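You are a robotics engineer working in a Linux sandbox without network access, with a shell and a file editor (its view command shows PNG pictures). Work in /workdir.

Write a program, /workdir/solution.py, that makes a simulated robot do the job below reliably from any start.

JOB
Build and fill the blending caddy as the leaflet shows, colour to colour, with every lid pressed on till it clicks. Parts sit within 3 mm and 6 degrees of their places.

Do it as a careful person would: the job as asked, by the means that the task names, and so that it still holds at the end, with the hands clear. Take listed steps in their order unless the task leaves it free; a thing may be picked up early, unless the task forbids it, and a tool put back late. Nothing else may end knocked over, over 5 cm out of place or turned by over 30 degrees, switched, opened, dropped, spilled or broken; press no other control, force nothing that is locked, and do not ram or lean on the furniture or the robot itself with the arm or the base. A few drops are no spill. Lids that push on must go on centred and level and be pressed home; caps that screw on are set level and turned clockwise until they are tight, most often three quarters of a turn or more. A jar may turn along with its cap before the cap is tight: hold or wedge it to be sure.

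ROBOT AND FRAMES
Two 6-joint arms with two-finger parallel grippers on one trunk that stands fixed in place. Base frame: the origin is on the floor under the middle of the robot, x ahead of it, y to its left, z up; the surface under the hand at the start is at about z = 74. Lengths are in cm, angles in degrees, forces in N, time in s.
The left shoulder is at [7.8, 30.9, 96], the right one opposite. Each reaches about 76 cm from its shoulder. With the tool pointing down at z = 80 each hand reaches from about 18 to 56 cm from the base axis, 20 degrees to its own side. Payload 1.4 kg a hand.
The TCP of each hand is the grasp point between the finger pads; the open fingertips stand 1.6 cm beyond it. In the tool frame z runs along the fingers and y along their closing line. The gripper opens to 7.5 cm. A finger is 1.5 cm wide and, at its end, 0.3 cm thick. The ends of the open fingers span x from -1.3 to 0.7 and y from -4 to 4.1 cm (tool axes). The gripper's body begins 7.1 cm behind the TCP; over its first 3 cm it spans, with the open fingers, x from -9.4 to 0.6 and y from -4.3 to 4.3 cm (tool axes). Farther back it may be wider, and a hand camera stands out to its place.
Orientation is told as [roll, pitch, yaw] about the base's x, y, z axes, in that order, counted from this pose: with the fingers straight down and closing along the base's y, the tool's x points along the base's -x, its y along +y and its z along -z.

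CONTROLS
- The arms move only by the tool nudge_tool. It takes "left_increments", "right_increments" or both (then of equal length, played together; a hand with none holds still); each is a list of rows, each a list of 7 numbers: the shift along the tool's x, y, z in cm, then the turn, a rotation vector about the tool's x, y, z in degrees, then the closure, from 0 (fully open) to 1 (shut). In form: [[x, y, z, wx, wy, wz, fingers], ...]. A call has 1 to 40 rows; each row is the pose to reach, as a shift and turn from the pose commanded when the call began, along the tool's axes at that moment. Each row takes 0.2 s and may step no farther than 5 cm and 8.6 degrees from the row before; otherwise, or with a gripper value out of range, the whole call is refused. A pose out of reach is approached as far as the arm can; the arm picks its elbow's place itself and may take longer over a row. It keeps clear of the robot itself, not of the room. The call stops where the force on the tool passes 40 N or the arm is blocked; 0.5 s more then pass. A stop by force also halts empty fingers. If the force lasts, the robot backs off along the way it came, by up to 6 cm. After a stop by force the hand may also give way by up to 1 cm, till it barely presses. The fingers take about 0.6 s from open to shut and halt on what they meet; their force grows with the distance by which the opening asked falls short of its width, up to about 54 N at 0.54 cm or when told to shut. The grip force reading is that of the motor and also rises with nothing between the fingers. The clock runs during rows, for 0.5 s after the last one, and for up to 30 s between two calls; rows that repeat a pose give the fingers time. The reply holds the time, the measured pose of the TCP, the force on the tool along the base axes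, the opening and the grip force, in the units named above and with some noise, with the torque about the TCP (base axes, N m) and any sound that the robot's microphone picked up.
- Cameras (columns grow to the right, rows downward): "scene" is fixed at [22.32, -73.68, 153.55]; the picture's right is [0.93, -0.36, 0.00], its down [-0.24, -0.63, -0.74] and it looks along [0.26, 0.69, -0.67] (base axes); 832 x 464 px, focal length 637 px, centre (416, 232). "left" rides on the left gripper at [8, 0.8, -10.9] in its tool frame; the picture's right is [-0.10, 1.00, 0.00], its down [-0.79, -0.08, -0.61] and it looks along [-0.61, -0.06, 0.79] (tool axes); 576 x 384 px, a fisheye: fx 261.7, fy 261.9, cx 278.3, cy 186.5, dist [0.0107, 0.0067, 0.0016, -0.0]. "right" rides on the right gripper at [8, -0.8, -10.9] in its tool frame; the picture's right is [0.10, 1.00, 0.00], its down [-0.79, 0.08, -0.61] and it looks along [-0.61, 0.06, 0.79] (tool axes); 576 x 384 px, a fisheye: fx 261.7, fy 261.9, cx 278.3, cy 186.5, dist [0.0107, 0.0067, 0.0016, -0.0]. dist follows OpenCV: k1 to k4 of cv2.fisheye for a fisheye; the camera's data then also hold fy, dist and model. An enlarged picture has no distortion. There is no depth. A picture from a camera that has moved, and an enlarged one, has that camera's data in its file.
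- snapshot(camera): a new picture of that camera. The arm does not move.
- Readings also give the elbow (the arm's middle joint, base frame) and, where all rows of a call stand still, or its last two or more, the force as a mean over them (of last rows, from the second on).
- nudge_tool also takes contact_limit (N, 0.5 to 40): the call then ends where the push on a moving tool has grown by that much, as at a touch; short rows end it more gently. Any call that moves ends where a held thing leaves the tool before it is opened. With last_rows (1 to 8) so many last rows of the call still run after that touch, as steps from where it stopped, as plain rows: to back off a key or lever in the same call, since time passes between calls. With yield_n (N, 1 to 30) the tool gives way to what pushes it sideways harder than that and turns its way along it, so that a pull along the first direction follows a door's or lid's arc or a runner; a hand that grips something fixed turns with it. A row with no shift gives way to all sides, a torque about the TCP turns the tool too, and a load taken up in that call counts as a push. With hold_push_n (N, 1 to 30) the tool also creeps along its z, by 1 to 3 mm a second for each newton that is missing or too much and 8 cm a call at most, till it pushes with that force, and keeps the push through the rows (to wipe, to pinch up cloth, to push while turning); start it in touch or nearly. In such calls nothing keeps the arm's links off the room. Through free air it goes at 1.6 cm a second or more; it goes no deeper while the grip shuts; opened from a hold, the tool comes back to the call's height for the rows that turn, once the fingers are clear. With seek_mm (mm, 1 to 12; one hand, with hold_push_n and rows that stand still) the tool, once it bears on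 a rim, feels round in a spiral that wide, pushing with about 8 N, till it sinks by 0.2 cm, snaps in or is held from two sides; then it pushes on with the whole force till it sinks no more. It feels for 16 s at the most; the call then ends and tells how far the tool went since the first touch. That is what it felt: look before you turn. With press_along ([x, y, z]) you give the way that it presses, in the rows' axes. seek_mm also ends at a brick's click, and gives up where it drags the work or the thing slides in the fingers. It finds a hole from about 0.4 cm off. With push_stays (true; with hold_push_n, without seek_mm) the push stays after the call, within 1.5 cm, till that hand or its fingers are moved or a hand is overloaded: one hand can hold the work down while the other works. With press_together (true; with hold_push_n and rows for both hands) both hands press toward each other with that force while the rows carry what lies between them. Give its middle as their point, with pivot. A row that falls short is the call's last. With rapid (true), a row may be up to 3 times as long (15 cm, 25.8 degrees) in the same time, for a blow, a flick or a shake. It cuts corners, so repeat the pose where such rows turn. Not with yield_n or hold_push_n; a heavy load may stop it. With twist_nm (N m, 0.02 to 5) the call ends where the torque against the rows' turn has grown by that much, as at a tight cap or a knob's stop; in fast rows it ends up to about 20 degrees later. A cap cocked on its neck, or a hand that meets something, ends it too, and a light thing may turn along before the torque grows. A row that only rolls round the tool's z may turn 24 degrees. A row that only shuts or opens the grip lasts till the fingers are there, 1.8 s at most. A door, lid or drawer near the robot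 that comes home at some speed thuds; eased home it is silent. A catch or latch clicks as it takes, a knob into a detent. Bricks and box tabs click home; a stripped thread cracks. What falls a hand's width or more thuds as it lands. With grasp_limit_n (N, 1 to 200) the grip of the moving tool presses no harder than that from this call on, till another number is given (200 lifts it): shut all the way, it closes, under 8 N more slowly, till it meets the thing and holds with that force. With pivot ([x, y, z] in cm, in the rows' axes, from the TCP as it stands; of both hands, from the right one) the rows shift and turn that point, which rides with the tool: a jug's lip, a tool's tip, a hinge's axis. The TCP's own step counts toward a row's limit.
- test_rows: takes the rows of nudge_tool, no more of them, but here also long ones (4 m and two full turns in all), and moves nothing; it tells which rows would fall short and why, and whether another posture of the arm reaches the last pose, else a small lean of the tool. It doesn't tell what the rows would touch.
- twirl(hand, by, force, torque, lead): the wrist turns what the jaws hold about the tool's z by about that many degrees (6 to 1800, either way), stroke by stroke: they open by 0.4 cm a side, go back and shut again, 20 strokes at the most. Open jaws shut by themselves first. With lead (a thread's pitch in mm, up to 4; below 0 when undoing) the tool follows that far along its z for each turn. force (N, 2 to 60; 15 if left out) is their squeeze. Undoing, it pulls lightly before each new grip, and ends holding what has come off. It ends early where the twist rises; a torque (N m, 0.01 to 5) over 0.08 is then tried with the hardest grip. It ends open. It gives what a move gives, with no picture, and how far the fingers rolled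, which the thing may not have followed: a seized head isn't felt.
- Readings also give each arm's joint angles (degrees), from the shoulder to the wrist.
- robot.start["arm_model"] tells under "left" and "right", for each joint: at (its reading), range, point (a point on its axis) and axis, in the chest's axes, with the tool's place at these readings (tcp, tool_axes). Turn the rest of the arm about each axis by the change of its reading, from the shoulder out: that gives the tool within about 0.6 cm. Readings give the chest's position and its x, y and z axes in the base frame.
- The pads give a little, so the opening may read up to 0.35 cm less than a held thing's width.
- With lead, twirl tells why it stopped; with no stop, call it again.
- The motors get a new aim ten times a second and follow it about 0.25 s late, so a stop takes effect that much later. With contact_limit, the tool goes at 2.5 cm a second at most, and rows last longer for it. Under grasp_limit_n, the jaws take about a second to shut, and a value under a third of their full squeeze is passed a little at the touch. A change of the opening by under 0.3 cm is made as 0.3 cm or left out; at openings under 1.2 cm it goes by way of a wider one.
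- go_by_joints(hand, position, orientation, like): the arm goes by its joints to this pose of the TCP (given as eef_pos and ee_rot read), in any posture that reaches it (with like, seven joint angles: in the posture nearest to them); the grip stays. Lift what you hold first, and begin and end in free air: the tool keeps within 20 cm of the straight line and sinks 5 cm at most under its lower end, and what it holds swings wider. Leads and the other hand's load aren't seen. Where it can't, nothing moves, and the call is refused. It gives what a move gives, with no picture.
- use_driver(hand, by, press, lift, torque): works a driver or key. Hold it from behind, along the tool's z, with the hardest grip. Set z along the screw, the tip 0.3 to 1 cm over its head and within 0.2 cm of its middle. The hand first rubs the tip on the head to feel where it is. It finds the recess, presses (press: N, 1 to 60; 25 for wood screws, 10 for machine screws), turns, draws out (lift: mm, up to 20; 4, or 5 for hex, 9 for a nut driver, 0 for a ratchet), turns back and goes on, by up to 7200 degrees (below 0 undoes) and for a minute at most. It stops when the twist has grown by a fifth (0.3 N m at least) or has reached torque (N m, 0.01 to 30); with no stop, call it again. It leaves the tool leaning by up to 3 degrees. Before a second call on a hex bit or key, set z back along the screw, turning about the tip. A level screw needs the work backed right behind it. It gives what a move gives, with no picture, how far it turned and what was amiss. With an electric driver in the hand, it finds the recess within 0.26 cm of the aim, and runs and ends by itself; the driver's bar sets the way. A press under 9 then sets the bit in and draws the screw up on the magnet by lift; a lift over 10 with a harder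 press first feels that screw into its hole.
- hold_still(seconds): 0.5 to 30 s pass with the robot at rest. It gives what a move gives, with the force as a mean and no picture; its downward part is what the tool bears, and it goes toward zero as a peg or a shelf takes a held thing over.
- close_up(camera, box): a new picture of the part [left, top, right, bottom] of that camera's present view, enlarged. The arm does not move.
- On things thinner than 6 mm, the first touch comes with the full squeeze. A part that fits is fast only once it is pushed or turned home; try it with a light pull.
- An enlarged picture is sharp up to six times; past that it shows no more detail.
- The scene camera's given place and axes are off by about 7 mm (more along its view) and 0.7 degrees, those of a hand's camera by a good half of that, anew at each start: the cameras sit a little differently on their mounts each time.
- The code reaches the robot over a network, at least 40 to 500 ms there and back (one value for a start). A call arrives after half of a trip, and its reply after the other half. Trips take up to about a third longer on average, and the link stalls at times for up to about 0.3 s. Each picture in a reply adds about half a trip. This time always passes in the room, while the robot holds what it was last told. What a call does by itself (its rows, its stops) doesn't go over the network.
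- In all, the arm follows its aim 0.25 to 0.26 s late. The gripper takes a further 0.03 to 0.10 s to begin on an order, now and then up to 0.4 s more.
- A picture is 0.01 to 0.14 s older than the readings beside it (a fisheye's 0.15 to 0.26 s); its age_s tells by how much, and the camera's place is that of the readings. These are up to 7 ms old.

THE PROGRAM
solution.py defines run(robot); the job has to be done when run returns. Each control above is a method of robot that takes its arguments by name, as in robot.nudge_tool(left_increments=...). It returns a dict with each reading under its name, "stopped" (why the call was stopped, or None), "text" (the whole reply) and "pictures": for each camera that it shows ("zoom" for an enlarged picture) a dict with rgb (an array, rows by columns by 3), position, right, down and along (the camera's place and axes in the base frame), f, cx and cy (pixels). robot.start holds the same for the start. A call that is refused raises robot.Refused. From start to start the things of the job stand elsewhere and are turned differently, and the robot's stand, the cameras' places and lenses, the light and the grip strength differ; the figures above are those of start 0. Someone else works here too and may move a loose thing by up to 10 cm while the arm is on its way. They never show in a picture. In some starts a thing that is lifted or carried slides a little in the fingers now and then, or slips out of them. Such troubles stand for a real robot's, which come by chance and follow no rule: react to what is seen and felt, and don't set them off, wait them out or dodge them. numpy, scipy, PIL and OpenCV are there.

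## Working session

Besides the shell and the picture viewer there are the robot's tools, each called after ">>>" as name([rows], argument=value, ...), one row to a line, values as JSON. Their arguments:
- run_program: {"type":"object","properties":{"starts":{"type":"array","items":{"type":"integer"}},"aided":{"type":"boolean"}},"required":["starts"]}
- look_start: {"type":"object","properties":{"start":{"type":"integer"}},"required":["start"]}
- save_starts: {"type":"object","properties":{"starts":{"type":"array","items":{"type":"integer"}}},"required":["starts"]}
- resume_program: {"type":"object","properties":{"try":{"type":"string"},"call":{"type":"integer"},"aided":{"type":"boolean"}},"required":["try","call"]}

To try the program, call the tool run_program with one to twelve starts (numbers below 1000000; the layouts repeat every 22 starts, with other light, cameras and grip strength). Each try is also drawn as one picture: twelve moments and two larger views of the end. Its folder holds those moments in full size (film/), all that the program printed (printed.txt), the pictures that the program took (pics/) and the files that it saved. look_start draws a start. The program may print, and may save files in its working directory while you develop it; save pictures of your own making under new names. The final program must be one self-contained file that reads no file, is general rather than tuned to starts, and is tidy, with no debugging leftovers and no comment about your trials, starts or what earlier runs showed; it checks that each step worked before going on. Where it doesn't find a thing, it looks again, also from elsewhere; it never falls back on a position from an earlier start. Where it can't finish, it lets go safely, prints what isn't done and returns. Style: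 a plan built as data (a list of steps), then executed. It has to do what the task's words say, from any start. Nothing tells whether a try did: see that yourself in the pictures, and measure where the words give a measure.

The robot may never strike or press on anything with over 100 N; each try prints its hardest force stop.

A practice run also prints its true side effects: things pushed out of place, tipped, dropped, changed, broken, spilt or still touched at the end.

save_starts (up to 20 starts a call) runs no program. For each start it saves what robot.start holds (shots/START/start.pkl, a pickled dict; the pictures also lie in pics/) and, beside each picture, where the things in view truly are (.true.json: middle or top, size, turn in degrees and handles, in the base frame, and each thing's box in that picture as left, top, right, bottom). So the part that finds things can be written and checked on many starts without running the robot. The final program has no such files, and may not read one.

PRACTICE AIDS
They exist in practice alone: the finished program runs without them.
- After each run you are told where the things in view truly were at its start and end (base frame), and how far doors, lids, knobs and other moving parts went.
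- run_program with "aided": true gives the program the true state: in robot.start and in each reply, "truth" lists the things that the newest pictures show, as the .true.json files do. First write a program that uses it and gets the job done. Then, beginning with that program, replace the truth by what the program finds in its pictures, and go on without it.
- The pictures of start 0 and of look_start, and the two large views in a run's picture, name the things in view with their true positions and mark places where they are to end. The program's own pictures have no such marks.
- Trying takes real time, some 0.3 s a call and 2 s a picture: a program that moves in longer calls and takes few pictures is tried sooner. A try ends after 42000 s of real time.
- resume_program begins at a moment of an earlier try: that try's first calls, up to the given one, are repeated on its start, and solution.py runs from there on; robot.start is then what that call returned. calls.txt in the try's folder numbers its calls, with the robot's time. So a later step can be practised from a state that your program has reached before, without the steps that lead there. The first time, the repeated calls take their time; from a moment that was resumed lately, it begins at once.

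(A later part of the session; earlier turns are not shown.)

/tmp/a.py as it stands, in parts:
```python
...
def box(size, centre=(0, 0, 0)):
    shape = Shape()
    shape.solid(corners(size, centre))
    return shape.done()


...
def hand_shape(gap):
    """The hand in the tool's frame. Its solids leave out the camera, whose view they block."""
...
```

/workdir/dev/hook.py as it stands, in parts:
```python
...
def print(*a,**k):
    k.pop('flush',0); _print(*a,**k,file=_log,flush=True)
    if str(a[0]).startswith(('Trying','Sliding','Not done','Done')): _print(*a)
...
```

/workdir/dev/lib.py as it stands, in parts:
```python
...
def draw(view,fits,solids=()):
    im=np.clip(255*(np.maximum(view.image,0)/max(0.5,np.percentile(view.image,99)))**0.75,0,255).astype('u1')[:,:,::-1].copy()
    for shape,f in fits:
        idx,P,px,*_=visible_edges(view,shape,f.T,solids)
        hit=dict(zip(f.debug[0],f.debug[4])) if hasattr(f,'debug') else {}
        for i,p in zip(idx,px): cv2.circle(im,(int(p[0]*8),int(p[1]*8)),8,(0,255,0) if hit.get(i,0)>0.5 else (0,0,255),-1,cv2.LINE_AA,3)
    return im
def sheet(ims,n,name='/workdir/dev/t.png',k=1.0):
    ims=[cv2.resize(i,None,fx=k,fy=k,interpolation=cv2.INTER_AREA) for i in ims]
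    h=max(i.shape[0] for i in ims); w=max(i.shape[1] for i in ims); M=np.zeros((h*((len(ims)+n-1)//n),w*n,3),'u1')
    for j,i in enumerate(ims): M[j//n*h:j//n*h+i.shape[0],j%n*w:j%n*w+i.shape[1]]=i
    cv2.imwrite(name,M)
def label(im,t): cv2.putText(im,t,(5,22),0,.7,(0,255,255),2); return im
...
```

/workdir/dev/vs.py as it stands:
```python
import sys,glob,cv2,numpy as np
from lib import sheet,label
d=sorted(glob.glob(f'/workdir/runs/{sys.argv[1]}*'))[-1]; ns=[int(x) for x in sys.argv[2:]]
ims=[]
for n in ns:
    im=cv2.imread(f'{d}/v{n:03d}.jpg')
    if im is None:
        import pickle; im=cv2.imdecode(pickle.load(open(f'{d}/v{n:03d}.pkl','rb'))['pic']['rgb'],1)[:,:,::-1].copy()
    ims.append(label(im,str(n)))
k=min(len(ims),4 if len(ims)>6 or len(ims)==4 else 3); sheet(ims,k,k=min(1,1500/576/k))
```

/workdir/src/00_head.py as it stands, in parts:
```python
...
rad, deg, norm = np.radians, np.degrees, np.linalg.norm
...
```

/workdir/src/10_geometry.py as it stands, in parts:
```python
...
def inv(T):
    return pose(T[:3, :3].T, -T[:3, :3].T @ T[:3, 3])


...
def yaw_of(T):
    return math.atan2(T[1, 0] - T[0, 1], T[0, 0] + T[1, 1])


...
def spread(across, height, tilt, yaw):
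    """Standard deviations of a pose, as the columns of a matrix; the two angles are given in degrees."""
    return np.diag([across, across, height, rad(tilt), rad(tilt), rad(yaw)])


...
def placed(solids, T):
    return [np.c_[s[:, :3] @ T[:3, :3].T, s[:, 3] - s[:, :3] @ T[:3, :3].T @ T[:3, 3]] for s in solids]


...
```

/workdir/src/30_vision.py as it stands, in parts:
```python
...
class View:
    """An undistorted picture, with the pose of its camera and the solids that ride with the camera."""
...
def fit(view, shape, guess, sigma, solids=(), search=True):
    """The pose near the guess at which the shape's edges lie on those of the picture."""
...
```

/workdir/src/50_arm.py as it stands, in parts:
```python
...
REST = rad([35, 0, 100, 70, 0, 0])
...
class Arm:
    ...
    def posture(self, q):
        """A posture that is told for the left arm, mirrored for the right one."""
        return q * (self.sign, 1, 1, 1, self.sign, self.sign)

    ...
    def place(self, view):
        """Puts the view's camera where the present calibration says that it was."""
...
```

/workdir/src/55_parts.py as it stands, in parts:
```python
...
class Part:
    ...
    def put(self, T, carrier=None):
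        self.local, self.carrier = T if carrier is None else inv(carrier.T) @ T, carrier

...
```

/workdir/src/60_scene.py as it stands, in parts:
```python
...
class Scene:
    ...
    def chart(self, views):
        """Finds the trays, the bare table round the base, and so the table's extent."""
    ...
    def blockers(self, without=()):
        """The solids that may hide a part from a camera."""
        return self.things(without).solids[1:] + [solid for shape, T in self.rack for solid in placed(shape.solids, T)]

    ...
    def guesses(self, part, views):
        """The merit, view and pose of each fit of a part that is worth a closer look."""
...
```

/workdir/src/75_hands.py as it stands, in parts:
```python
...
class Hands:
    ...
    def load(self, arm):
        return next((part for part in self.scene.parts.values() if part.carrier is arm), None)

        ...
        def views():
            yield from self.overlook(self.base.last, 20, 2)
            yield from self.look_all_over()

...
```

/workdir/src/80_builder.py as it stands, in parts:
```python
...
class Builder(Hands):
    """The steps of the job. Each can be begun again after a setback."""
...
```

```bash
cd /workdir/runs; grep -v "held\|caddy\| line" 019_start1/log.txt | cut -c1-170 | head -120
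```

```text
drag  t=40 real=69 cpu=23
drag  t=108 real=128 cpu=26
pick pink cube t=147 real=172 cpu=28
   grip left pitch 4 width 3.3 open 4.7 cost 0.6 at [45.23 36.9  74.92] tilt 4
    v19 loose 0.92/195 [3.5 0.2 -0.6|-0.4 -2.6 -1.7]
insert pink cube t=167 real=191 cpu=29
   lower 0.65 of 0.60 [-2.1 0.9 6.5|0.2 0.4 0.0] F [ 1.6 -0.2  4.6]
   lower -0.11 of 0.60 [0.1 -0.3 -1.1|-0.1 -0.0 -0.0] F [0.9 0.1 5.4]
   v25 seated 0.86/183 [0.3 -0.6 -0.1|0.1 0.9 -0.1]  TRUE [ 0.   1.  -0.5] yaw 0 tilt 0
pick orange cube t=209 real=243 cpu=30
   grip left pitch 7 width 3.3 open 4.7 cost 0.8 at [48.81 43.49 74.82] tilt 2
    v26 loose 0.96/201 [0.9 1.2 -0.0|0.1 -0.5 0.3]
insert orange cube t=229 real=261 cpu=32
   lower 0.01 of 0.60 [-0.3 0.0 0.1|0.1 0.2 0.1] F [0.5 0.5 6.1]
   v31 seated 0.87/182 [-0.3 -0.4 -0.4|-0.0 1.1 -0.1]  TRUE [ 1.   1.  -0.5] yaw 0 tilt 0
pick yellow cube t=259 real=300 cpu=33
   grip left pitch 25 width 3.3 open 4.7 cost 2.4 at [59.9  41.9  74.72] tilt 3
    v32 loose 0.98/173 [-0.3 1.2 -0.1|3.4 -0.4 1.1]
insert yellow cube t=284 real=321 cpu=34
   lower -0.08 of 0.60 [-0.5 -0.0 -0.8|0.2 0.2 -0.3] F [-1.8  0.6  8. ]
   v37 seated 0.73/154 [0.6 -0.2 -0.1|-0.3 0.6 -0.2]  TRUE [ 0.  -0.  -0.5] yaw 0 tilt 0
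pick teal cube t=320 real=366 cpu=36
   grip left pitch 1 width 3.3 open 4.7 cost 0.5 at [40.78 30.58 74.86] tilt 2
    v38 loose 0.89/220 [0.4 -1.3 0.3|-1.9 -0.2 -0.3]
insert teal cube t=340 real=387 cpu=38
   lower -0.14 of 0.60 [-0.3 0.1 -1.4|0.0 0.1 -0.1] F [ 0.1  1.  11.6]
   v43 seated 0.89/221 [1.2 -0.1 -0.2|0.1 -1.3 0.1]  TRUE [-0.  -0.  -0.5] yaw 0 tilt 0
pick purple cube t=373 real=432 cpu=40
   grip left pitch 1 width 3.3 open 4.7 cost 0.5 at [38.56 39.48 74.87] tilt 1
    v44 loose 0.93/231 [0.5 0.2 0.6|0.1 -0.6 -0.3]
insert purple cube t=390 real=451 cpu=42
   lower 0.02 of 0.60 [0.5 0.7 0.2|0.0 0.2 -0.2] F [-1.1  1.4 12.2]
   v49 seated 0.81/172 [0.6 -0.3 -0.2|-0.1 0.5 -0.5]  TRUE [-0.  -0.  -0.5] yaw 0 tilt 0
pick pink lid t=418 real=489 cpu=43
   grip left pitch 11 width 3.3 open 4.7 cost 1.3 at [55.62 30.96 74.98] tilt 1
    v50 loose 1.00/190 [-0.2 -0.6 -1.6|-0.3 -1.3 -0.0]
insert pink lid t=436 real=507 cpu=46
   lower 0.07 of 0.68 [0.5 0.2 0.7|0.1 0.2 -0.1] F [0.7 0.3 6.5]
   v55 seated 0.98/187 [0.9 0.0 0.6|-0.2 0.3 -0.7]  TRUE [0.  1.  1.5] yaw -1 tilt 0
press pink lid t=468 real=556 cpu=47
   v57 seated 0.99/188 [1.0 0.0 0.4|-0.3 0.2 -0.7]  TRUE [0.  1.  1.5] yaw -1 tilt 0
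   lower -0.17 of 0.00 [-0.9 0.3 -1.7|0.2 0.4 -0.1] F [-3.1  1.2  5.6]
   heard ['heard: snap'] F [-1.4  0.5 13.7]
   v58 seated 1.00/166 [1.2 -0.1 -0.7|-0.3 0.3 -0.1]  TRUE [0.  1.  0.5] yaw 0 tilt 0
pick orange lid t=495 real=581 cpu=48
   grip left pitch 20 width 3.3 open 4.7 cost 2.9 at [57.56 47.74 74.69] tilt 0
    v59 loose 1.00/190 [-0.7 1.1 0.8|0.0 0.4 0.0]
insert orange lid t=514 real=599 cpu=49
   lower 0.10 of 0.68 [0.1 -0.4 1.0|-0.0 -0.1 -0.1] F [-1.   0.5  5. ]
   v64 seated 0.97/185 [0.8 -0.4 1.4|0.2 -0.4 -0.2]  TRUE [-0.   1.   1.5] yaw 0 tilt 0
press orange lid t=546 real=643 cpu=51
   v66 seated 0.98/186 [1.5 -0.4 1.1|0.2 -0.1 -0.3]  TRUE [-0.   1.   1.5] yaw 0 tilt 0
   lower -0.09 of 0.00 [-0.7 0.5 -0.9|-0.1 0.1 0.3] F [ 1.  -0.5  6.6]
   heard ['heard: snap'] F [ 0.3  0.1 18.4]
   v67 seated 0.98/173 [0.8 -0.3 -0.2|0.0 -0.3 -0.2]  TRUE [-0.   1.   0.5] yaw 0 tilt 0
pick yellow lid t=572 real=669 cpu=52
   grip left pitch 5 width 3.3 open 4.7 cost 1.4 at [47.99 51.09 74.82] tilt 1
    v68 loose 0.99/189 [-0.4 -0.6 -0.1|-0.5 0.3 0.2]
insert yellow lid t=591 real=687 cpu=54
   lower 0.03 of 0.68 [0.1 -0.6 0.3|0.0 -0.1 -0.1] F [ 1.6 -0.2 10.2]
   v73 seated 1.00/190 [0.8 -0.6 1.0|0.1 -0.6 -0.1] 
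press yellow lid t=620 real=729 cpu=55
   v75 seated 1.00/183 [0.7 -0.6 1.0|0.0 -0.4 -0.1] 
   lower -0.22 of 0.00 [-0.1 0.1 -2.2|-0.2 -0.1 -0.1] F [ 0.6 -0.5  9.2]
   heard ['heard: snap'] F [ 0.6 -0.2 21. ]
   v76 seated 0.98/163 [0.8 -0.5 -0.3|0.0 -0.4 -0.3] 
pick teal lid t=645 real=757 cpu=56
   grip left pitch 31 width 3.3 open 4.2 cost 4.4 at [57.84 53.19 74.5 ] tilt 19
    v77 loose 1.00/190 [1.4 -0.4 0.9|0.5 -0.3 0.1]
insert teal lid t=668 real=776 cpu=57
   lower -0.02 of 0.68 [0.5 0.2 -0.2|-0.1 -0.2 0.1] F [-2.5  0.5  7.8]
   v82 seated 0.97/184 [0.9 -0.2 0.6|0.0 -0.7 0.3] 
press teal lid t=704 real=820 cpu=58
   v84 seated 1.00/184 [0.2 -0.1 0.8|-0.0 -0.6 0.3] 
   lower -0.10 of 0.00 [0.3 -0.4 -1.0|-0.1 -0.2 0.1] F [ 0.2 -0.2  6. ]
   heard ['heard: snap'] F [ 1.5 -0.1 20.1]
   v85 seated 1.00/183 [-0.9 0.4 -0.4|-0.2 -0.5 0.5] 
pick purple lid t=732 real=848 cpu=59
   grip left pitch 5 width 3.3 open 4.7 cost 1.9 at [53.44 37.3  74.75] tilt 0
    v86 loose 0.99/189 [0.1 0.8 0.5|0.1 0.1 -0.1]
insert purple lid t=750 real=865 cpu=61
   lower 0.14 of 0.68 [-0.6 -0.3 1.4|0.1 0.0 -0.2] F [ 1.2 -0.5 10.4]
   v91 seated 0.91/172 [-0.0 -0.4 2.0|-0.0 -0.3 -0.0] 
press purple lid t=782 real=908 cpu=62
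   v93 seated 0.96/176 [0.4 -0.4 1.1|0.1 -0.5 -0.0] 
   lower -0.20 of 0.00 [0.3 0.3 -2.0|0.0 0.0 0.0] F [-0.3  0.1  9.2]
   heard ['heard: snap'] F [-0.1  0.8 21.4]
   v94 seated 0.87/154 [0.1 -0.4 0.0|0.1 -0.4 -0.2] 
pick first upright t=805 real=931 cpu=64
   grip right pitch 34 width 4.39 open 5.8 cost 2.7 at [ 47.45 -19.42  74.86] tilt 1
    v95 recognise first upright 0.58/100 at [ 45.44 -16.37  76.9 ] tilt 112 cpu 1.1 TRUE [50.3, -7.6, 79.3] tilt 0 TRUE [48.4, -19.4, 79.3] tilt 0
    v95 loose 0.84/145 [-3.3 -2.4 -4.1|-0.2 0.4 0.7]
insert first upright t=832 real=956 cpu=67
   lower -0.19 of 1.30 [0.2 0.1 -1.9|-0.1 -0.0 0.1] F [-3.8 -4.   4.5]
   v100 seated 0.74/128 [0.8 -0.3 -0.5|0.2 0.1 -0.0]  TRUE [-0.  0. -0.] yaw 0 tilt 0
pick second upright t=875 real=1014 cpu=68
   grip right pitch 1 width 4.39 open 5.8 cost 0.5 at [ 37.04 -22.11  74.93] tilt 4
    v101 recognise second upright 0.67/62 at [ 38.04 -18.86  74.25] tilt 88 cpu 0.9 TRUE [52.0, -6.5, 79.3] tilt 0 TRUE [49.6, 7.7, 79.1] tilt 0
    v101 loose 0.72/61 [19.5 69.3 -8.1|49.6 -77.3 70.3]
Trying to stand the second upright in its slot: there is no way to take the second upright to its place.
pick second upright t=891 real=1028 cpu=72
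Trying to stand the second upright in its slot: there is no way to take the second upright to its place.
pick second upright t=897 real=1033 cpu=74
Trying to stand the second upright in its slot: there is no way to take the second upright to its place.
pick second upright t=902 real=1037 cpu=75
Trying to stand the second upright in its slot: there is no way to take the second upright to its place.
pick second upright t=906 real=1040 cpu=76
Trying to stand the second upright in its slot: there is no way to take the second upright to its place.
pick second upright t=910 real=1044 cpu=78
Trying to stand the second upright in its slot: there is no way to take the second upright to its place.
pick second upright t=914 real=1048 cpu=79
Trying to stand the second upright in its slot: there is no way to take the second upright to its place.
pick second upright t=918 real=1052 cpu=80
Trying to stand the second upright in its slot: there is no way to take the second upright to its place.
pick second upright t=923 real=1056 cpu=82
Trying to stand the second upright in its slot: there is no way to take the second upright to its place.
END t=931 real=1063 cpu=84
```

```bash
cd /workdir/runs; sed -n '/^pick pink lid/,$p' 019_start9/log.txt | cut -c1-170 | head -75
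```

```text
pick pink lid t=383 real=461 cpu=41
   grip left pitch 15 width 3.3 open 4.7 cost 2.6 at [53.74 12.24 74.72] tilt 3
    v51 loose 0.99/189 [-1.5 2.8 1.5|2.8 -0.3 1.8]
    v52 held 1.00/158 [-0.4 -0.0 -2.1|0.5 0.2 0.3]
insert pink lid t=401 real=479 cpu=44
    v53 caddy 0.88/643 [0.3 0.6 0.1|-0.3 -0.9 0.4]
    v54 held 1.00/158 [0.2 0.1 0.2|-0.1 -0.1 -0.2]
    v54 caddy 0.89/388 [0.8 0.0 0.1|-0.2 0.5 -0.0]
   line [3.9 0.6 21.0|-0.5 -0.9 -0.4]  TRUE [ 2.97  0.81 20.5 ] yaw -1 tilt 1
    v55 held 0.99/158 [0.3 -0.2 0.1|-0.0 0.1 0.1]
    v55 caddy 0.81/348 [0.5 1.2 -0.6|-0.1 0.2 0.2]
   line [0.5 1.7 14.0|-0.0 0.1 -0.5]  TRUE [-1.    1.95 13.5 ] yaw 0 tilt 0
   lower 0.03 of 0.68 [-0.7 0.1 0.3|-0.1 0.2 -0.1] F [-2.4  1.2  4.1]
    v56 caddy 0.74/380 [-1.2 -1.9 1.5|-0.2 0.1 -0.3]
   v56 seated 0.96/182 [0.3 0.7 0.9|0.1 -0.7 -0.0]  TRUE [-1.07 -0.05  1.5 ] yaw 0 tilt 0
press pink lid t=431 real=520 cpu=45
    v57 caddy 0.80/509 [0.1 1.6 -1.8|0.3 -0.6 0.2]
    v58 caddy 0.70/344 [-0.0 -0.0 -0.3|-0.1 -0.1 -0.0]
   v58 seated 1.00/190 [0.9 0.8 0.4|-0.2 0.3 -0.1]  TRUE [-1.07 -0.05  1.5 ] yaw 0 tilt 0
   lower -0.14 of 0.00 [0.2 -0.3 -1.4|-0.0 -0.1 -0.0] F [-1.6  0.9  3. ]
   heard ['heard: snap'] F [-1.6  1.1 14.1]
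    v59 caddy 0.67/335 [0.0 0.0 0.0|0.0 0.0 0.0]
Trying to press the pink lid on: the base is not where it was.
review pink lid t=478 real=567 cpu=48
    v61 caddy 0.76/796 [1.0 0.4 1.1|0.1 -0.3 -0.0]
    v62 caddy 0.92/357 [0.1 -0.2 -0.1|-0.1 0.4 -0.1]
   v62 seated 0.92/175 [-0.1 0.4 -0.5|-0.1 -0.2 0.1]  TRUE [-1.07 -0.05  0.5 ] yaw 0 tilt 0
press pink lid t=490 real=580 cpu=50
    v63 caddy 0.83/838 [-0.4 0.1 -0.3|0.1 -0.3 0.0]
    v64 caddy 0.87/374 [0.2 -0.4 -0.4|-0.1 0.0 0.1]
   v64 seated 0.94/177 [-0.2 0.3 -0.3|-0.7 0.0 -0.2]  TRUE [-1.07 -0.05  0.5 ] yaw 0 tilt 0
   lower -0.21 of 0.00 [-0.2 0.4 -2.1|0.1 0.0 0.0] F [ 1.9 -1.7  6.3]
    v65 caddy 0.88/346 [0.6 -0.2 1.8|-0.1 -0.0 0.1]
   v65 seated 0.91/132 [-0.2 0.7 -0.3|-0.4 -0.1 -0.3]  TRUE [-1.1  -1.05  0.5 ] yaw 0 tilt 0
Trying to press the pink lid on: the pink lid has not clicked.
review pink lid t=530 real=619 cpu=51
    v66 caddy 0.83/772 [-1.7 1.1 0.7|-0.0 0.2 -0.5]
    v67 caddy 0.85/296 [0.5 0.3 -0.7|0.5 0.3 0.3]
   v67 seated 0.82/157 [-0.3 1.3 -0.1|0.2 0.1 0.0]  TRUE [-1.1  -1.05  0.5 ] yaw 0 tilt 0
press pink lid t=542 real=632 cpu=53
    v68 caddy 0.80/691 [0.3 -0.2 0.2|0.5 -0.2 0.2]
    v69 caddy 0.73/308 [0.2 0.3 -0.6|-0.2 0.0 -0.0]
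   v69 seated 0.90/171 [-0.3 1.2 -0.1|-0.1 0.2 0.3]  TRUE [-1.1  -1.05  0.5 ] yaw 0 tilt 0
   lower -0.19 of 0.00 [-0.3 -0.2 -1.9|-0.1 0.1 -0.0] F [-0.1 -0.4  5.9]
    v70 caddy 0.77/318 [0.1 0.6 1.5|0.1 -0.1 0.0]
   v70 seated 0.87/136 [-1.4 0.1 -0.2|-0.1 0.2 0.2]  TRUE [-0.07 -0.08  0.5 ] yaw 0 tilt 0
Trying to press the pink lid on: the pink lid has not clicked.
review pink lid t=576 real=668 cpu=54
    v71 caddy 0.83/788 [-1.6 -0.0 -0.4|-0.1 -0.5 -0.1]
    v72 caddy 0.72/428 [-0.0 -0.0 -0.4|0.0 -0.2 -0.1]
   v72 seated 0.92/175 [-0.5 0.2 -0.8|0.0 0.5 0.1]  TRUE [-0.07 -0.08  0.5 ] yaw 0 tilt 0
press pink lid t=581 real=675 cpu=55
    v73 caddy 0.84/885 [3.2 -1.7 -1.1|-0.6 0.7 0.1]
    v74 caddy 0.81/716 [-0.2 -0.1 -0.1|-0.2 0.1 -0.0]
   v74 seated 0.92/169 [-1.6 -0.3 -0.5|-0.1 0.0 0.1]  TRUE [-0.07 -0.08  0.5 ] yaw 0 tilt 0
   lower -0.29 of 0.00 [2.0 -1.3 -2.9|-0.1 -0.3 0.0] F [-1.3  0.4  4.4]
    v75 caddy 0.82/620 [0.4 0.5 1.0|0.1 -0.1 0.0]
   v75 seated 0.97/151 [-1.1 0.7 -0.5|-0.5 0.1 0.3]  TRUE [-0.1  -1.08  0.5 ] yaw 0 tilt 0
pick orange lid t=628 real=720 cpu=57
   grip left pitch 44 width 3.3 open 4.7 cost 1.8 at [59.57 29.41 74.63] tilt 24
    v76 loose 1.00/190 [-0.7 1.4 -0.2|0.3 -0.1 0.3]
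    v77 held 0.76/116 [-1.7 -0.2 -5.2|0.3 -0.1 0.2]
insert orange lid t=648 real=739 cpu=58
    v78 caddy 0.74/723 [-5.4 -0.5 -2.2|0.5 -0.3 0.1]
    v79 held 0.30/46 [0.0 0.0 0.0|0.0 0.0 0.0]
Trying to press the orange lid on: the orange lid is not seen in the hand.
insert orange lid t=661 real=759 cpu=59
    v80 caddy 0.73/694 [0.8 0.4 0.4|-0.1 0.0 0.1]
    v81 held 0.30/46 [0.0 0.0 0.0|0.0 0.0 0.0]
Trying to press the orange lid on: the orange lid is not seen in the hand.
lay_down orange lid t=668 real=770 cpu=59
Trying to press the orange lid on: there is no room to lay the orange lid down.
insert orange lid t=675 real=780 cpu=61
    v82 caddy 0.77/738 [1.3 1.0 -0.5|-0.0 -0.0 0.2]
    v83 held 0.29/45 [0.0 0.0 0.0|0.0 0.0 0.0]
```

```bash
cd /workdir/runs; head -8 019_start6/log.txt; sed -n '/^pick yellow cube/,/^pick teal cube/p' 019_start6/log.txt | cut -c1-170 | head -40;  sed -n '/^pick pink lid/,/^pick orange lid/p' 019_start6/log.txt | cut -c1-170; sed -n '/^pick first up/,$p' 019_start6/log.txt | cut -c1-170 | head -50
```

```text
drag  t=52 real=74 cpu=23
    v15 caddy 0.98/443 [0.4 -1.8 0.7|0.1 0.2 -0.2]
    v16 caddy 0.98/450 [5.1 0.5 1.8|-0.0 0.5 -0.1]
drag  t=127 real=147 cpu=25
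    v17 caddy 0.99/445 [0.5 -0.4 -0.5|-0.0 -0.1 -0.1]
    v18 caddy 0.98/459 [-1.6 -0.0 1.9|-0.0 0.5 -0.1]
drag  t=167 real=190 cpu=26
    v19 caddy 0.98/450 [0.1 -0.1 -0.4|-0.0 -0.1 0.0]
pick yellow cube t=333 real=364 cpu=35
   grip left pitch 1 width 3.3 open 4.7 cost 0.5 at [43.07 31.02 75.12] tilt 1
    v34 loose 0.91/226 [0.9 -0.6 -0.7|0.4 -0.6 -0.1]
    v35 held 0.94/171 [0.7 -0.3 -0.8|0.0 -0.2 -0.0]
insert yellow cube t=354 real=387 cpu=37
   !play stopped in row 9 (left hand): the held thing left the tool; the commanded pose is now the measured one
Trying to set the yellow ink cube in its pocket: stopped in row 9 (left hand): the held thing left the tool; the commanded pose is now the measured one.
search yellow cube t=364 real=396 cpu=38
    v36 recognise yellow cube 0.88/221 at [42.22 27.99 75.73] tilt 3 cpu 1.6 TRUE [41.1, 29.0, 75.9] tilt 0
pick yellow cube t=368 real=402 cpu=41
   grip left pitch -6 width 3.3 open 4.7 cost 0.7 at [42.23 27.95 75.03] tilt 3
    v37 loose 0.93/198 [-0.1 2.9 -0.9|4.1 2.6 1.7]
    v38 held 0.89/179 [-0.0 -0.3 -3.3|0.7 -0.7 0.3]
insert yellow cube t=393 real=425 cpu=43
    v39 caddy 0.83/556 [1.1 -0.8 1.0|-0.3 -1.3 -0.3]
    v40 held 0.94/173 [0.4 0.6 0.1|-0.3 0.3 0.0]
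    v40 caddy 0.83/217 [-0.3 0.0 -0.6|-0.1 0.2 0.2]
   line [0.2 -1.9 26.3|-1.6 0.4 0.7]  TRUE [ 0.83 -2.13 26.5 ] yaw 1 tilt 1
    v41 held 0.96/175 [-0.5 0.1 0.2|-0.1 0.1 -0.1]
    v41 caddy 0.85/238 [-0.1 -0.6 -0.5|-0.0 0.2 0.1]
   line [-0.8 0.6 10.3|0.5 0.3 -0.4]  TRUE [-0.03 -0.07 10.5 ] yaw 0 tilt 2
   lower 0.65 of 0.60 [-0.5 -0.7 6.5|-0.1 0.0 -0.1] F [-0.3 -0.6  4.6]
    v42 held 0.94/172 [0.3 0.1 -0.1|-0.1 0.1 -0.0]
    v42 caddy 0.81/222 [0.9 1.1 0.2|0.0 0.2 0.2]
   line [0.5 -1.3 6.9|0.2 -0.0 -0.1]  TRUE [ 0.83 -2.13  6.5 ] yaw 0 tilt 1
   lower 0.48 of 0.60 [-0.3 0.4 4.8|0.2 0.1 -0.1] F [-0.5 -0.6  8.5]
    v43 held 0.97/177 [-0.2 0.0 -0.1|0.2 0.2 0.0]
    v43 caddy 0.82/225 [-0.4 -0.2 0.4|0.0 0.1 -0.1]
   line [-0.3 0.2 7.4|-0.1 0.2 -0.1]  TRUE [-0.03 -0.07  7.5 ] yaw 0 tilt 1
   lower 0.04 of 0.60 [0.0 0.4 0.4|-0.1 -0.2 -0.1] F [ 0.2 -0.5  8.6]
    v44 caddy 0.81/375 [-0.6 0.1 0.2|-0.1 0.1 -0.1]
   v44 seated 0.73/181 [0.1 0.1 -0.3|-0.1 0.6 -0.4]  TRUE [-0.03 -0.07 -0.5 ] yaw 0 tilt 0
pick teal cube t=462 real=510 cpu=44
pick pink lid t=652 real=712 cpu=57
   grip left pitch 10 width 3.3 open 4.7 cost 1.4 at [54.94 27.83 74.88] tilt 1
    v60 loose 1.00/190 [0.4 0.6 0.3|-0.4 0.2 0.4]
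    v61 held 1.00/160 [1.3 0.2 -0.9|-0.0 0.0 0.0]
insert pink lid t=674 real=733 cpu=58
    v62 caddy 0.85/830 [0.8 0.7 -1.4|0.9 -0.2 0.1]
    v63 held 0.98/159 [0.4 -0.0 -0.2|0.0 0.3 -0.1]
    v63 caddy 0.82/301 [-0.8 0.2 0.3|0.2 0.2 -0.2]
   line [0.3 -4.5 23.8|-1.0 -1.5 -0.5]  TRUE [ 0.48 -4.25 24.5 ] yaw -1 tilt 2
    v64 held 0.96/153 [-0.1 -0.1 -0.2|0.0 0.1 0.1]
    v64 caddy 0.68/241 [0.0 0.0 0.0|0.0 0.0 0.0]
Trying to press the pink lid on: the base is not where it was.
insert pink lid t=703 real=771 cpu=60
    v66 caddy 0.85/830 [2.2 -4.1 0.3|0.3 0.2 -0.3]
    v67 held 0.96/155 [0.2 -0.1 0.2|-0.0 -0.1 0.0]
    v67 caddy 0.81/306 [-0.7 0.1 -0.2|0.2 0.3 -0.2]
   line [-5.2 -4.8 22.3|-0.2 -0.5 -0.0]  TRUE [-4.58 -4.9  22.5 ] yaw 0 tilt 0
    v68 held 0.95/153 [-0.0 -0.2 -0.2|0.1 0.1 0.0]
    v68 caddy 0.73/261 [-0.1 -0.1 -0.3|0.3 0.1 0.2]
   line [-0.1 0.1 12.7|0.5 -0.6 -0.3]  TRUE [ 0.76 -0.26 13.5 ] yaw 0 tilt 1
   lower 0.12 of 0.68 [-0.1 0.6 1.2|-0.1 0.1 0.0] F [-0.2  0.   7.5]
    v69 caddy 0.77/332 [0.9 -0.1 0.3|-0.4 -0.1 0.1]
   v69 seated 0.89/169 [0.7 0.4 1.0|-0.2 -0.4 -0.7]  TRUE [ 0.76 -0.26  1.5 ] yaw -1 tilt 0
press pink lid t=746 real=823 cpu=62
    v70 caddy 0.88/829 [-0.1 0.4 0.3|-0.3 -0.3 -0.0]
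    v71 caddy 0.79/357 [-0.2 0.2 -0.1|0.1 0.1 0.0]
   v71 seated 0.89/164 [0.8 0.3 0.8|-0.1 -0.2 -0.6]  TRUE [ 0.76 -0.26  1.5 ] yaw -1 tilt 0
   lower -0.14 of 0.00 [-0.1 0.2 -1.4|0.1 0.1 -0.0] F [-0.2 -0.   5.4]
   heard ['heard: snap'] F [-0.2  0.4 19.4]
    v72 caddy 0.78/351 [-0.1 -0.5 0.1|0.0 -0.0 -0.1]
   v72 seated 1.00/177 [0.8 -0.1 -0.3|-0.2 -0.2 -0.7]  TRUE [0.83 0.73 0.5 ] yaw 0 tilt 0
pick orange lid t=781 real=854 cpu=63
pick first upright t=1180 real=1276 cpu=79
   grip right pitch 34 width 4.39 open 5.8 cost 2.8 at [ 42.58 -23.13  74.98] tilt 1
    v109 recognise first upright 0.83/145 at [ 42.83 -23.15  78.54] tilt 4 cpu 1.0 TRUE [42.5, -10.3, 79.3] tilt 0 TRUE [42.5, -22.3, 79.3] tilt 0
    v109 loose 0.83/145 [1.8 1.4 -1.9|-0.7 0.4 -0.1]
    v110 held 0.97/142 [0.0 0.2 -1.8|-0.0 -0.1 0.3]
insert first upright t=1212 real=1306 cpu=82
    v111 caddy 0.83/566 [-0.2 5.4 4.6|2.1 -0.4 0.6]
    v112 held 0.99/145 [0.2 0.2 -0.1|-0.1 0.0 -0.0]
    v112 caddy 0.79/157 [0.3 -0.6 0.5|-0.1 0.1 -0.0]
   line [7.0 -2.7 20.1|-0.8 -2.2 -0.3]  TRUE [ 5.87 -2.52 21.  ] yaw 0 tilt 2
    v113 held 0.97/141 [-0.4 -0.2 -0.0|0.1 -0.1 -0.0]
    v113 caddy 0.80/176 [-0.8 0.8 1.9|-0.1 0.3 -0.1]
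   line [-0.5 1.3 15.9|0.6 0.2 0.1]  TRUE [ 1.09  0.82 17.  ] yaw 0 tilt 1
   lower 0.96 of 1.30 [-1.5 -1.4 9.6|-0.3 0.3 -0.1] F [-2.6 -3.6  6.1]
    v114 held 0.97/143 [0.9 -0.1 -0.5|0.2 1.0 -0.0]
    v114 caddy 0.77/130 [0.1 -0.1 -1.2|-0.0 -0.1 0.3]
   line [1.5 -1.5 12.8|-0.2 -1.0 -0.4]  TRUE [ 1.88 -2.24 14.  ] yaw 0 tilt 1
   lower 1.09 of 1.30 [-1.2 1.1 10.9|0.3 0.1 0.2] F [1.2 0.3 8.3]
    v115 held 0.96/141 [-0.0 -0.2 -0.2|-0.1 -0.1 0.0]
    v115 caddy 0.79/154 [0.2 -0.0 0.5|-0.1 0.3 -0.0]
   line [-1.8 -1.2 12.5|0.0 0.8 0.3]  TRUE [-0.05 -1.11 13.  ] yaw 0 tilt 0
   lower -0.19 of 1.30 [0.1 0.2 -1.9|0.4 -0.1 0.0] F [1.8 1.3 7.1]
    v116 caddy 0.82/282 [-0.5 1.4 0.5|0.0 -0.2 0.3]
   v116 seated 0.78/135 [0.4 0.3 -0.4|0.2 0.1 -0.2]  TRUE [ 0.02 -0.11 -0.  ] yaw 0 tilt 0
pick second upright t=1308 real=1434 cpu=85
   grip right pitch 5 width 0.98 open 2.4 cost 0.6 at [ 42.7  -11.27  75.04] tilt 0
    v117 recognise second upright 0.47/76 at [40.4  -9.01 79.12] tilt 22 cpu 1.1 TRUE [42.8, -11.8, 79.5] tilt 19 TRUE [40.0, -10.2, 82.5] tilt 30
    v117 loose 0.45/71 [0.0 0.0 0.0|0.0 0.0 0.0]
Trying to stand the second upright in its slot: the second upright is not where it was.
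search second upright t=1326 real=1463 cpu=88
    v118 recognise second upright 0.65/88 at [ 35.94 -17.98  78.46] tilt 18 cpu 1.0 TRUE [42.9, -12.0, 79.7] tilt 21 TRUE [40.6, -11.7, 85.5] tilt 34
    v119 recognise second upright 0.60/109 at [ 36.67 -13.99  77.7 ] tilt 59 cpu 1.3 TRUE [42.9, -12.0, 79.7] tilt 21 TRUE [41.9, -15.5, 84.5] tilt 21
    v120 recognise second upright 0.76/120 at [34.38 -5.07 78.26] tilt 9 cpu 1.2 TRUE [42.9, -12.0, 79.7] tilt 21 TRUE [36.7, -7.7, 89.1] tilt 19
pick second upright t=1344 real=1490 cpu=93
   grip right pitch 0 width 4.39 open 5.0 cost 1.1 at [34.96 -5.08 74.5 ] tilt 9
    v121 recognise second upright 0.67/86 at [32.93 -7.79 78.89] tilt 23 cpu 1.1 TRUE [43.3, -15.0, 75.9] tilt 97 TRUE [38.7, -13.1, 76.0] tilt 91
    v121 loose 0.70/85 [-20.1 -12.3 8.8|11.7 -10.7 88.5]
   grip right pitch 2 width 0.98 open 1.9 cost 2.2 at [32.94 -6.31 75.38] tilt 23
    v122 recognise second upright 0.44/78 at [33.1  -7.78 76.97] tilt 66 cpu 1.0 TRUE [43.3, -15.0, 75.9] tilt 97 TRUE [38.7, -13.1, 76.0] tilt 91
    v122 loose 0.44/75 [0.0 0.0 0.0|0.0 0.0 0.0]
Trying to stand the second upright in its slot: the second upright is not where it was.
search second upright t=1372 real=1517 cpu=99
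    v123 recognise second upright 0.72/116 at [ 44.96 -14.67  75.29] tilt 87 cpu 1.1 TRUE [43.3, -15.0, 75.9] tilt 97 TRUE [38.7, -13.1, 76.0] tilt 91
    v124 recognise second upright 0.60/77 at [31.43 -9.2  77.92] tilt 13 cpu 1.1 TRUE [43.3, -15.0, 75.9] tilt 97 TRUE [38.7, -13.1, 76.0] tilt 91
    v125 recognise second upright 0.86/169 at [ 43.72 -15.24  76.18] tilt 97 cpu 1.2 TRUE [43.3, -15.0, 75.9] tilt 97 TRUE [38.7, -13.1, 76.0] tilt 91
pick second upright t=1389 real=1534 cpu=104
Trying to stand the second upright in its slot: there is no way to take the second upright to its place.
pick second upright t=1396 real=1540 cpu=106
Trying to stand the second upright in its slot: there is no way to take the second upright to its place.
pick second upright t=1401 real=1545 cpu=107
```

```bash
cd /workdir/dev; python vs.py 019_start9 58 59 72 76 77 79
```

```text
(no output)
```

View /workdir/dev/t.png

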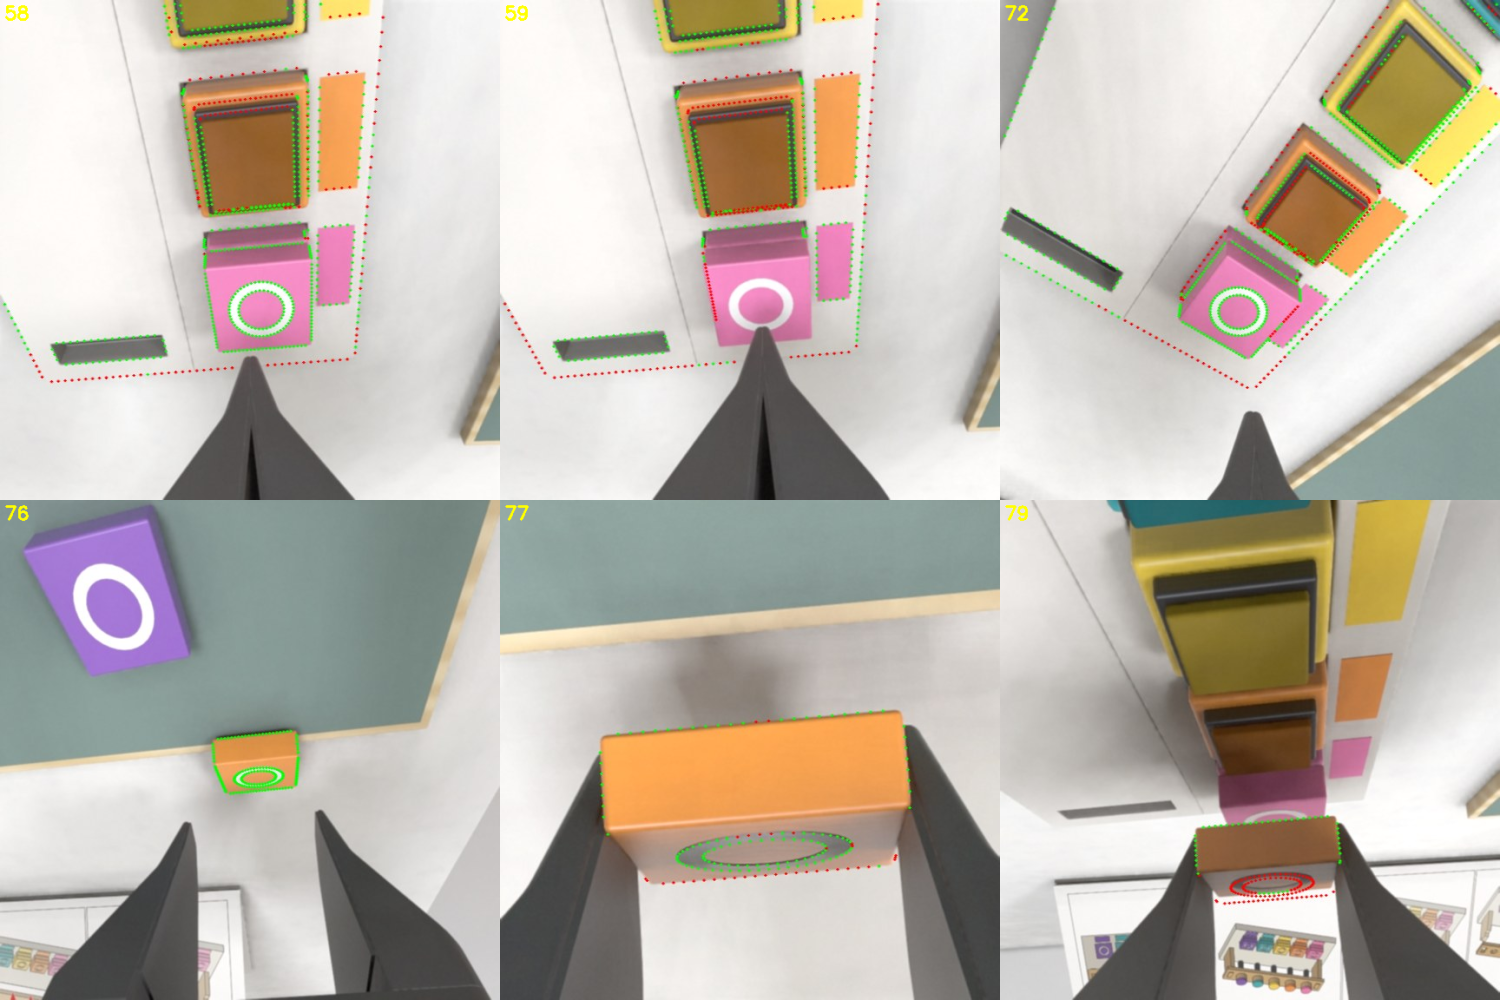

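```bash
cd /workdir/dev; cat f1.py f3.py | head -70; python - <<'EOF'
from lib import *
ims=[label(cv2.imread(f'../runs/019_start{s}/v{n:03d}.jpg'),f'{s}:{n}') for s,n in ((1,95),(1,100),(1,101),(6,109),(6,116),(6,125))]
sheet(ims,3,k=0.87)
EOF
```

```text
from lib import *
class Fake:
    def __init__(s,st): s.start=st
def load(n):
    out,st=pickle.load(open(f'../runs/012_start{n}/log.pkl','rb')); rb=Fake(st); A={h:Arm(rb,h) for h in('left','right')}; V=[]; F=[]
    for h,r,p in out:
        a=A[h]; a.read(r); rb.close_up=lambda camera,box:{'pictures':{'zoom':p}}
        v=a.enlarge([0]*4); v.arm=a; (V if p['f']<400 else F).append(v)
    tr={}
    for c in('scene','left','right'):
        for t in json.load(open(f'../shots/{n}/pics/000_{c}.true.json'))['things']: tr[(t['name'],tuple(t['centre']))]=t
    return A,V,F,list(tr.values())
AREA=((15,-62),(70,62))
if __name__=='__main__':
  for n in map(int,sys.argv[1:]):
    A,V,F,tr=load(n); t0=time.time(); print('start',n,[a.white for a in A.values()])
    for v in F:
        v.T=v.held_at; v.eye=v.T[:3,3]; v.covers=[]; f=fit(v,fingers_shape(v.gap),np.eye(4),spread(.4,.4,.25,.25)); print('  ',v.arm.side,round(f.share,2),apply(f.T,[0,0,1]),deg(rotvec(f.T[:3,:3])))
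        if f.good(.7): v.arm.mount=inv(f.T)
    for v in V: v.arm.place(v)
    items=[('caddy base',base_shape(),shift(Z*76),np.arange(0,360,6),3),('tool rail',rail_shape(),shift(Z*75.5),np.arange(0,180,4),3),('wooden upright',upright_shape(),shift(Z*74.9),np.arange(0,180,15),6)]
    for c in COLOURS: items+=[(c+' ink cube',cube_shape(c),shift(Z*74.7),np.arange(0,90,15),3),(c+' lid',lid_shape(c),shift(Z*74.7),np.arange(0,90,15),3),(c+' mini blender',blender_shape(c),shift(Z*76.3),[0],3)]
    for name,shape,rest,yaws,cnt in items:
        good=[];bad=[]
        for k,v in enumerate(V):
            for T in candidates(v,shape,rest,rad(yaws),AREA,cnt):
                f=fit(v,shape,T,spread(.5,.8,2.5,5)); d=min([norm(f.T[:2,3]-t['centre'][:2]) for t in tr if t['name']==name] or [-1])
                (good if 0<=d<2.5 else bad).append((round(float(f.share),2),int(f.count),k))
        good.sort(reverse=True); bad=sorted([b for b in bad if b[1]>=25],reverse=True)
        print('  ',name,good[:4],'BAD',bad[:2])
    print(time.time()-t0)
from f1 import *
import f2
def calibrate(arms,recs): return f2.calibrate(arms,recs)
def prep(n):
    A,V,F,tr=load(n); S=Scene()
    for v in F:
        v.T=v.held_at; v.eye=v.T[:3,3]; v.covers=[]; f=fit(v,fingers_shape(v.gap),np.eye(4),spread(.4,.4,.25,.25))
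        if f.good(.7): v.arm.mount=inv(f.T)
    recs=[]
    for v in V:
        v.arm.place(v)
        fs=[fit(v,S.base.shape,T,spread(.8,1.5,3,4)) for T in candidates(v,S.base.shape,shift(Z*76),GRID.reshape(-1,3),2)]
        f=max(fs,key=lambda f:f.count,default=None)
        if f and f.good(.75,150):
            C=np.linalg.inv(f.information+1e-6*np.eye(6))*4+spread(.1,.1,.25,.25)**2
            recs.append((v,inv(v.T)@f.T,np.linalg.cholesky(np.linalg.inv(C)).T))
    o=calibrate(list(A.values()),recs)
    for v in V: v.arm.place(v)
    S.base.put(flat(o.x[12],o.x[13],76,o.x[14]))
    b=tr[0]; gauge=flat(*b['centre'][:2],76,rad(b['yaw']))@inv(S.base.T)
    return A,V,S,tr,gauge
TN={'cube':'ink cube','lid':'lid','blender':'mini blender'}
def tname(p):
    w=p.name.split(); return 'tool rail' if w[0]=='rail' else 'wooden upright' if w[1]=='upright' else w[0]+' '+TN[w[1]]
def picture(S,V):
    im=np.zeros(GRID.shape[:2]+(3,)); tot=np.zeros(GRID.shape[:2]+(1,))+1e-3
    for v in V:
        P=GRID+Z*74.9; w=(v.shows(P.reshape(-1,3)).reshape(P.shape[:2])*unit(v.eye-P)[...,2]**8)[...,None]; im+=w*v.sample(v.project(P)); tot+=w
    im=cv2.resize((np.clip(im/tot,0,1)**.75*255).astype('u1')[:,:,::-1],None,fx=3,fy=3)
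    for m,c in((S.bare,(0,255,0)),(S.table,(255,0,0))):
        cv2.drawContours(im,[k*3+1 for k in cv2.findContours(m.astype('u1'),cv2.RETR_LIST,cv2.CHAIN_APPROX_SIMPLE)[0]],-1,c,1)
    for sh,T in S.trays+S.rack+[(p.shape,p.T) for p in S.loose()+[S.base]]:
        P=(apply(T,sh.points)[:,:2]-GRID[0,0,:2])/CELL*3+1; cv2.polylines(im,[cv2.convexHull(P[:,::-1].astype('i4'))],True,(0,0,255),1)
    return im[::-1,::-1].copy()
if __name__=='__main__':
  ims=[]
  for n in map(int,sys.argv[1:]):
    t0=time.time(); A,V,S,tr,gauge=prep(n); t1=time.time(); S.chart(V); t2=time.time(); S.spot_all(V); line=[]
    for p in S.parts.values():
```

View /workdir/dev/t.png

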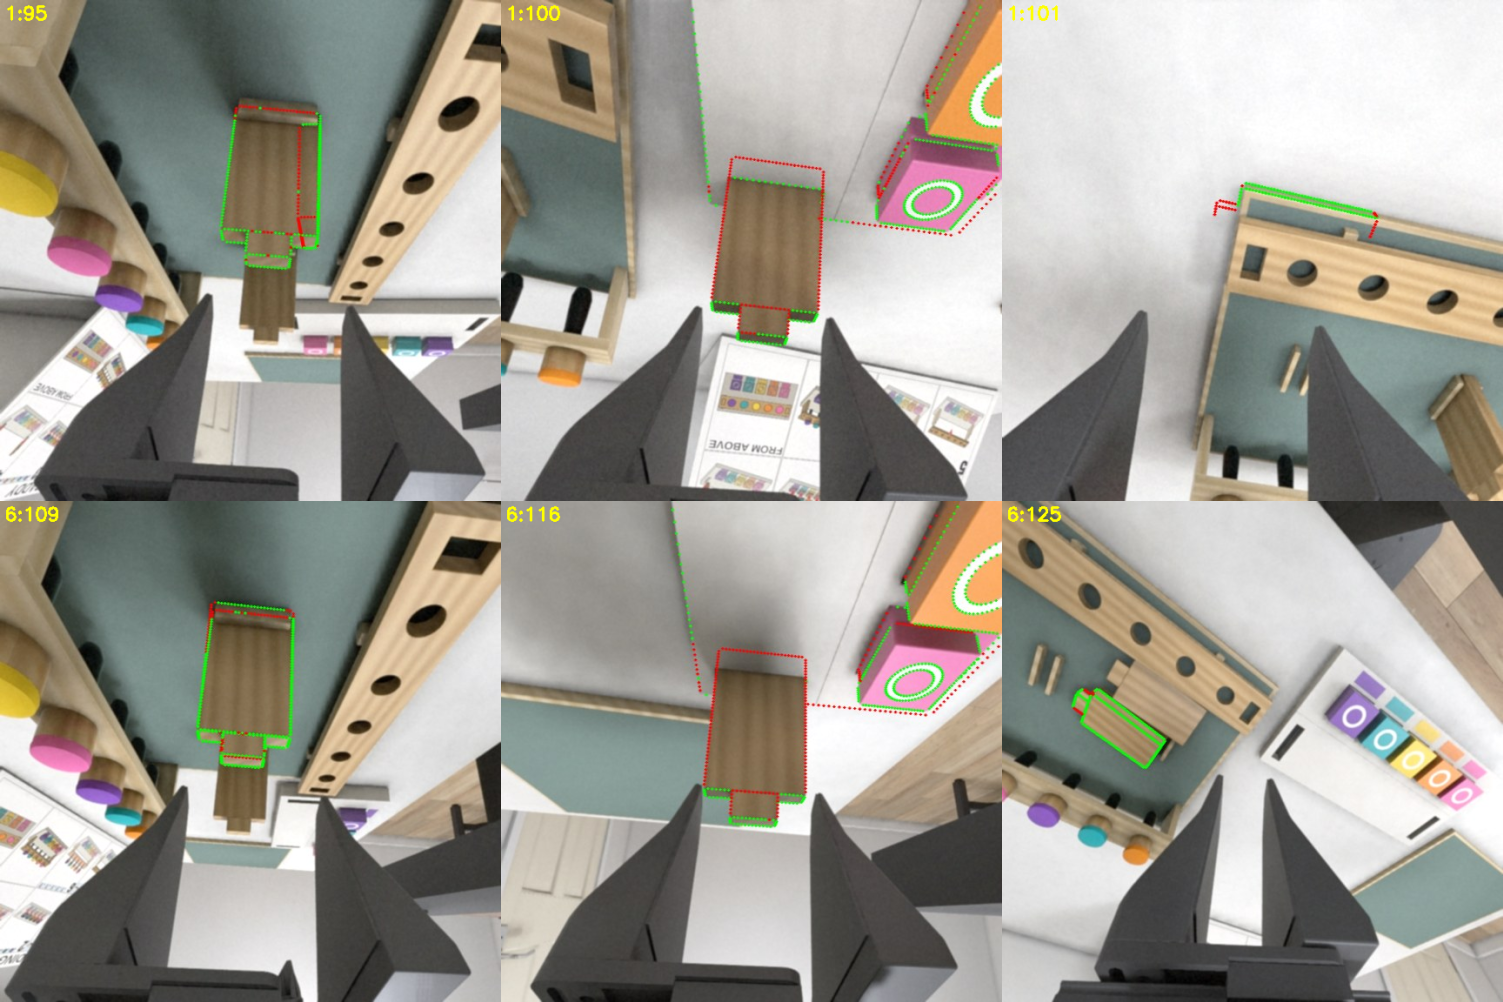

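```bash
cd /workdir/dev; cat >> lib.py <<'EOF'
class Fake:
    class Refused(Exception): pass
    def __init__(s,st): s.start=st
def rundir(d): return sorted(glob.glob(f'/workdir/runs/{d}*'),key=len)[0]
def load_view(d,n):
    r=pickle.load(open(f'{rundir(d)}/v{n:03d}.pkl','rb')); p=dict(r['pic']); p['rgb']=cv2.imdecode(p['rgb'],1)
    v=View(p,r['white']); v.T=r['T']; v.eye=v.T[:3,3]; v.covers=placed(hand_shape(round(r['gap'],1)).solids,r['tool']); v.rec=r; v.raw=p['rgb']
    v.q,v.gap,v.n=r['q'],r['gap'],n; off,mount,root=r['state']['arms'][r['side']]; v.held_at=inv(r['tool']@mount)@r['T']
    return v
def restore(d,n,survey=True):
    """builder as it was at view n"""
    B=Builder(Fake(pickle.load(open('/workdir/shots/0/start.pkl','rb')))); v=load_view(d,n); st=v.rec['state']; A={a.side:a for a in B.arms}
    for s,(o,m,r) in st['arms'].items(): A[s].offsets,A[s].mount,A[s].root=o,m,r; A[s].q=A[s].posture(REST); A[s].aim=A[s].q.copy()
    V=[]; k=1
    while len(V)<10:
        w=load_view(d,k); k+=1
        if w.f<400: V.append(A[w.rec['side']].place(w))
    if survey:
        B.base.put(load_view(d,k+ (1 if load_view(d,k).rec['state']['base'] is None else 0)).rec['state']['base']); B.scene.chart(V)
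    B.views=V; B.base.put(st['base']); a=A[v.rec['side']]; a.q=v.q; a.aim=v.q.copy(); a.gap=v.gap; a.width=v.gap; B.arm=a
    B.scene.rack=[(box((25,4.4,7),-3.5*Z),T) for _,T in st['rack']]
    for k,(L,c) in st['parts'].items(): p=B.scene.parts[k]; p.local=L; p.carrier=B.base if c=='base' else A.get(c)
    return B,v
EOF
cat > s4.py <<'EOF'
from lib import *
d=sys.argv[1]; B,v=restore(d,17); S=B.scene
p=S.parts['first upright']; S.parts['second upright'].put(None); p.put(None)
print(S.rack[0][1][:3,3],S.parts['rail'].T[:3,3])
fs=S.guesses(p,B.views)
for m,v,T in sorted(fs,key=lambda e:-e[0])[:14]: print(round(m,2),v.n,T[:3,3],round(deg(yaw_of(T))))
ims=[]
for v in B.views[5:]: ims.append(label(draw(v,[(p.shape,fit(v,p.shape,T,spread(.01,.01,.1,.1),S.blockers(),False)) for m,w,T in fs if w is v],S.blockers()),str(v.n)))
sheet(ims,3,k=0.87)
EOF
python s4.py 019_start1
```

```text
[ 57.662 -15.516  81.529] [ 40.2   -12.262  75.317]
0.57 13 [ 47.448 -19.408  74.872] 80
0.52 11 [ 46.78  -19.726  75.168] 83
0.47 5 [ 47.624 -19.798  75.347] 80
0.41 10 [ 37.137 -20.505  74.897] 170
0.32 5 [50.237 -8.226 74.793] 79
0.29 11 [ 36.742 -22.054  74.92 ] 168
0.28 10 [ 36.775 -22.733  74.96 ] 171
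0.23 14 [ 46.36  -19.491  74.863] 102
0.23 13 [49.439 -7.814 74.874] 109
0.22 7 [57.592 -2.575 74.994] 75
0.21 5 [48.6   -7.032 74.991] 79
0.21 9 [ 43.832 -20.471  74.877] 136
0.19 13 [46.91  -7.722 74.892] 111
0.18 14 [ 48.769 -19.629  74.844] 79
```

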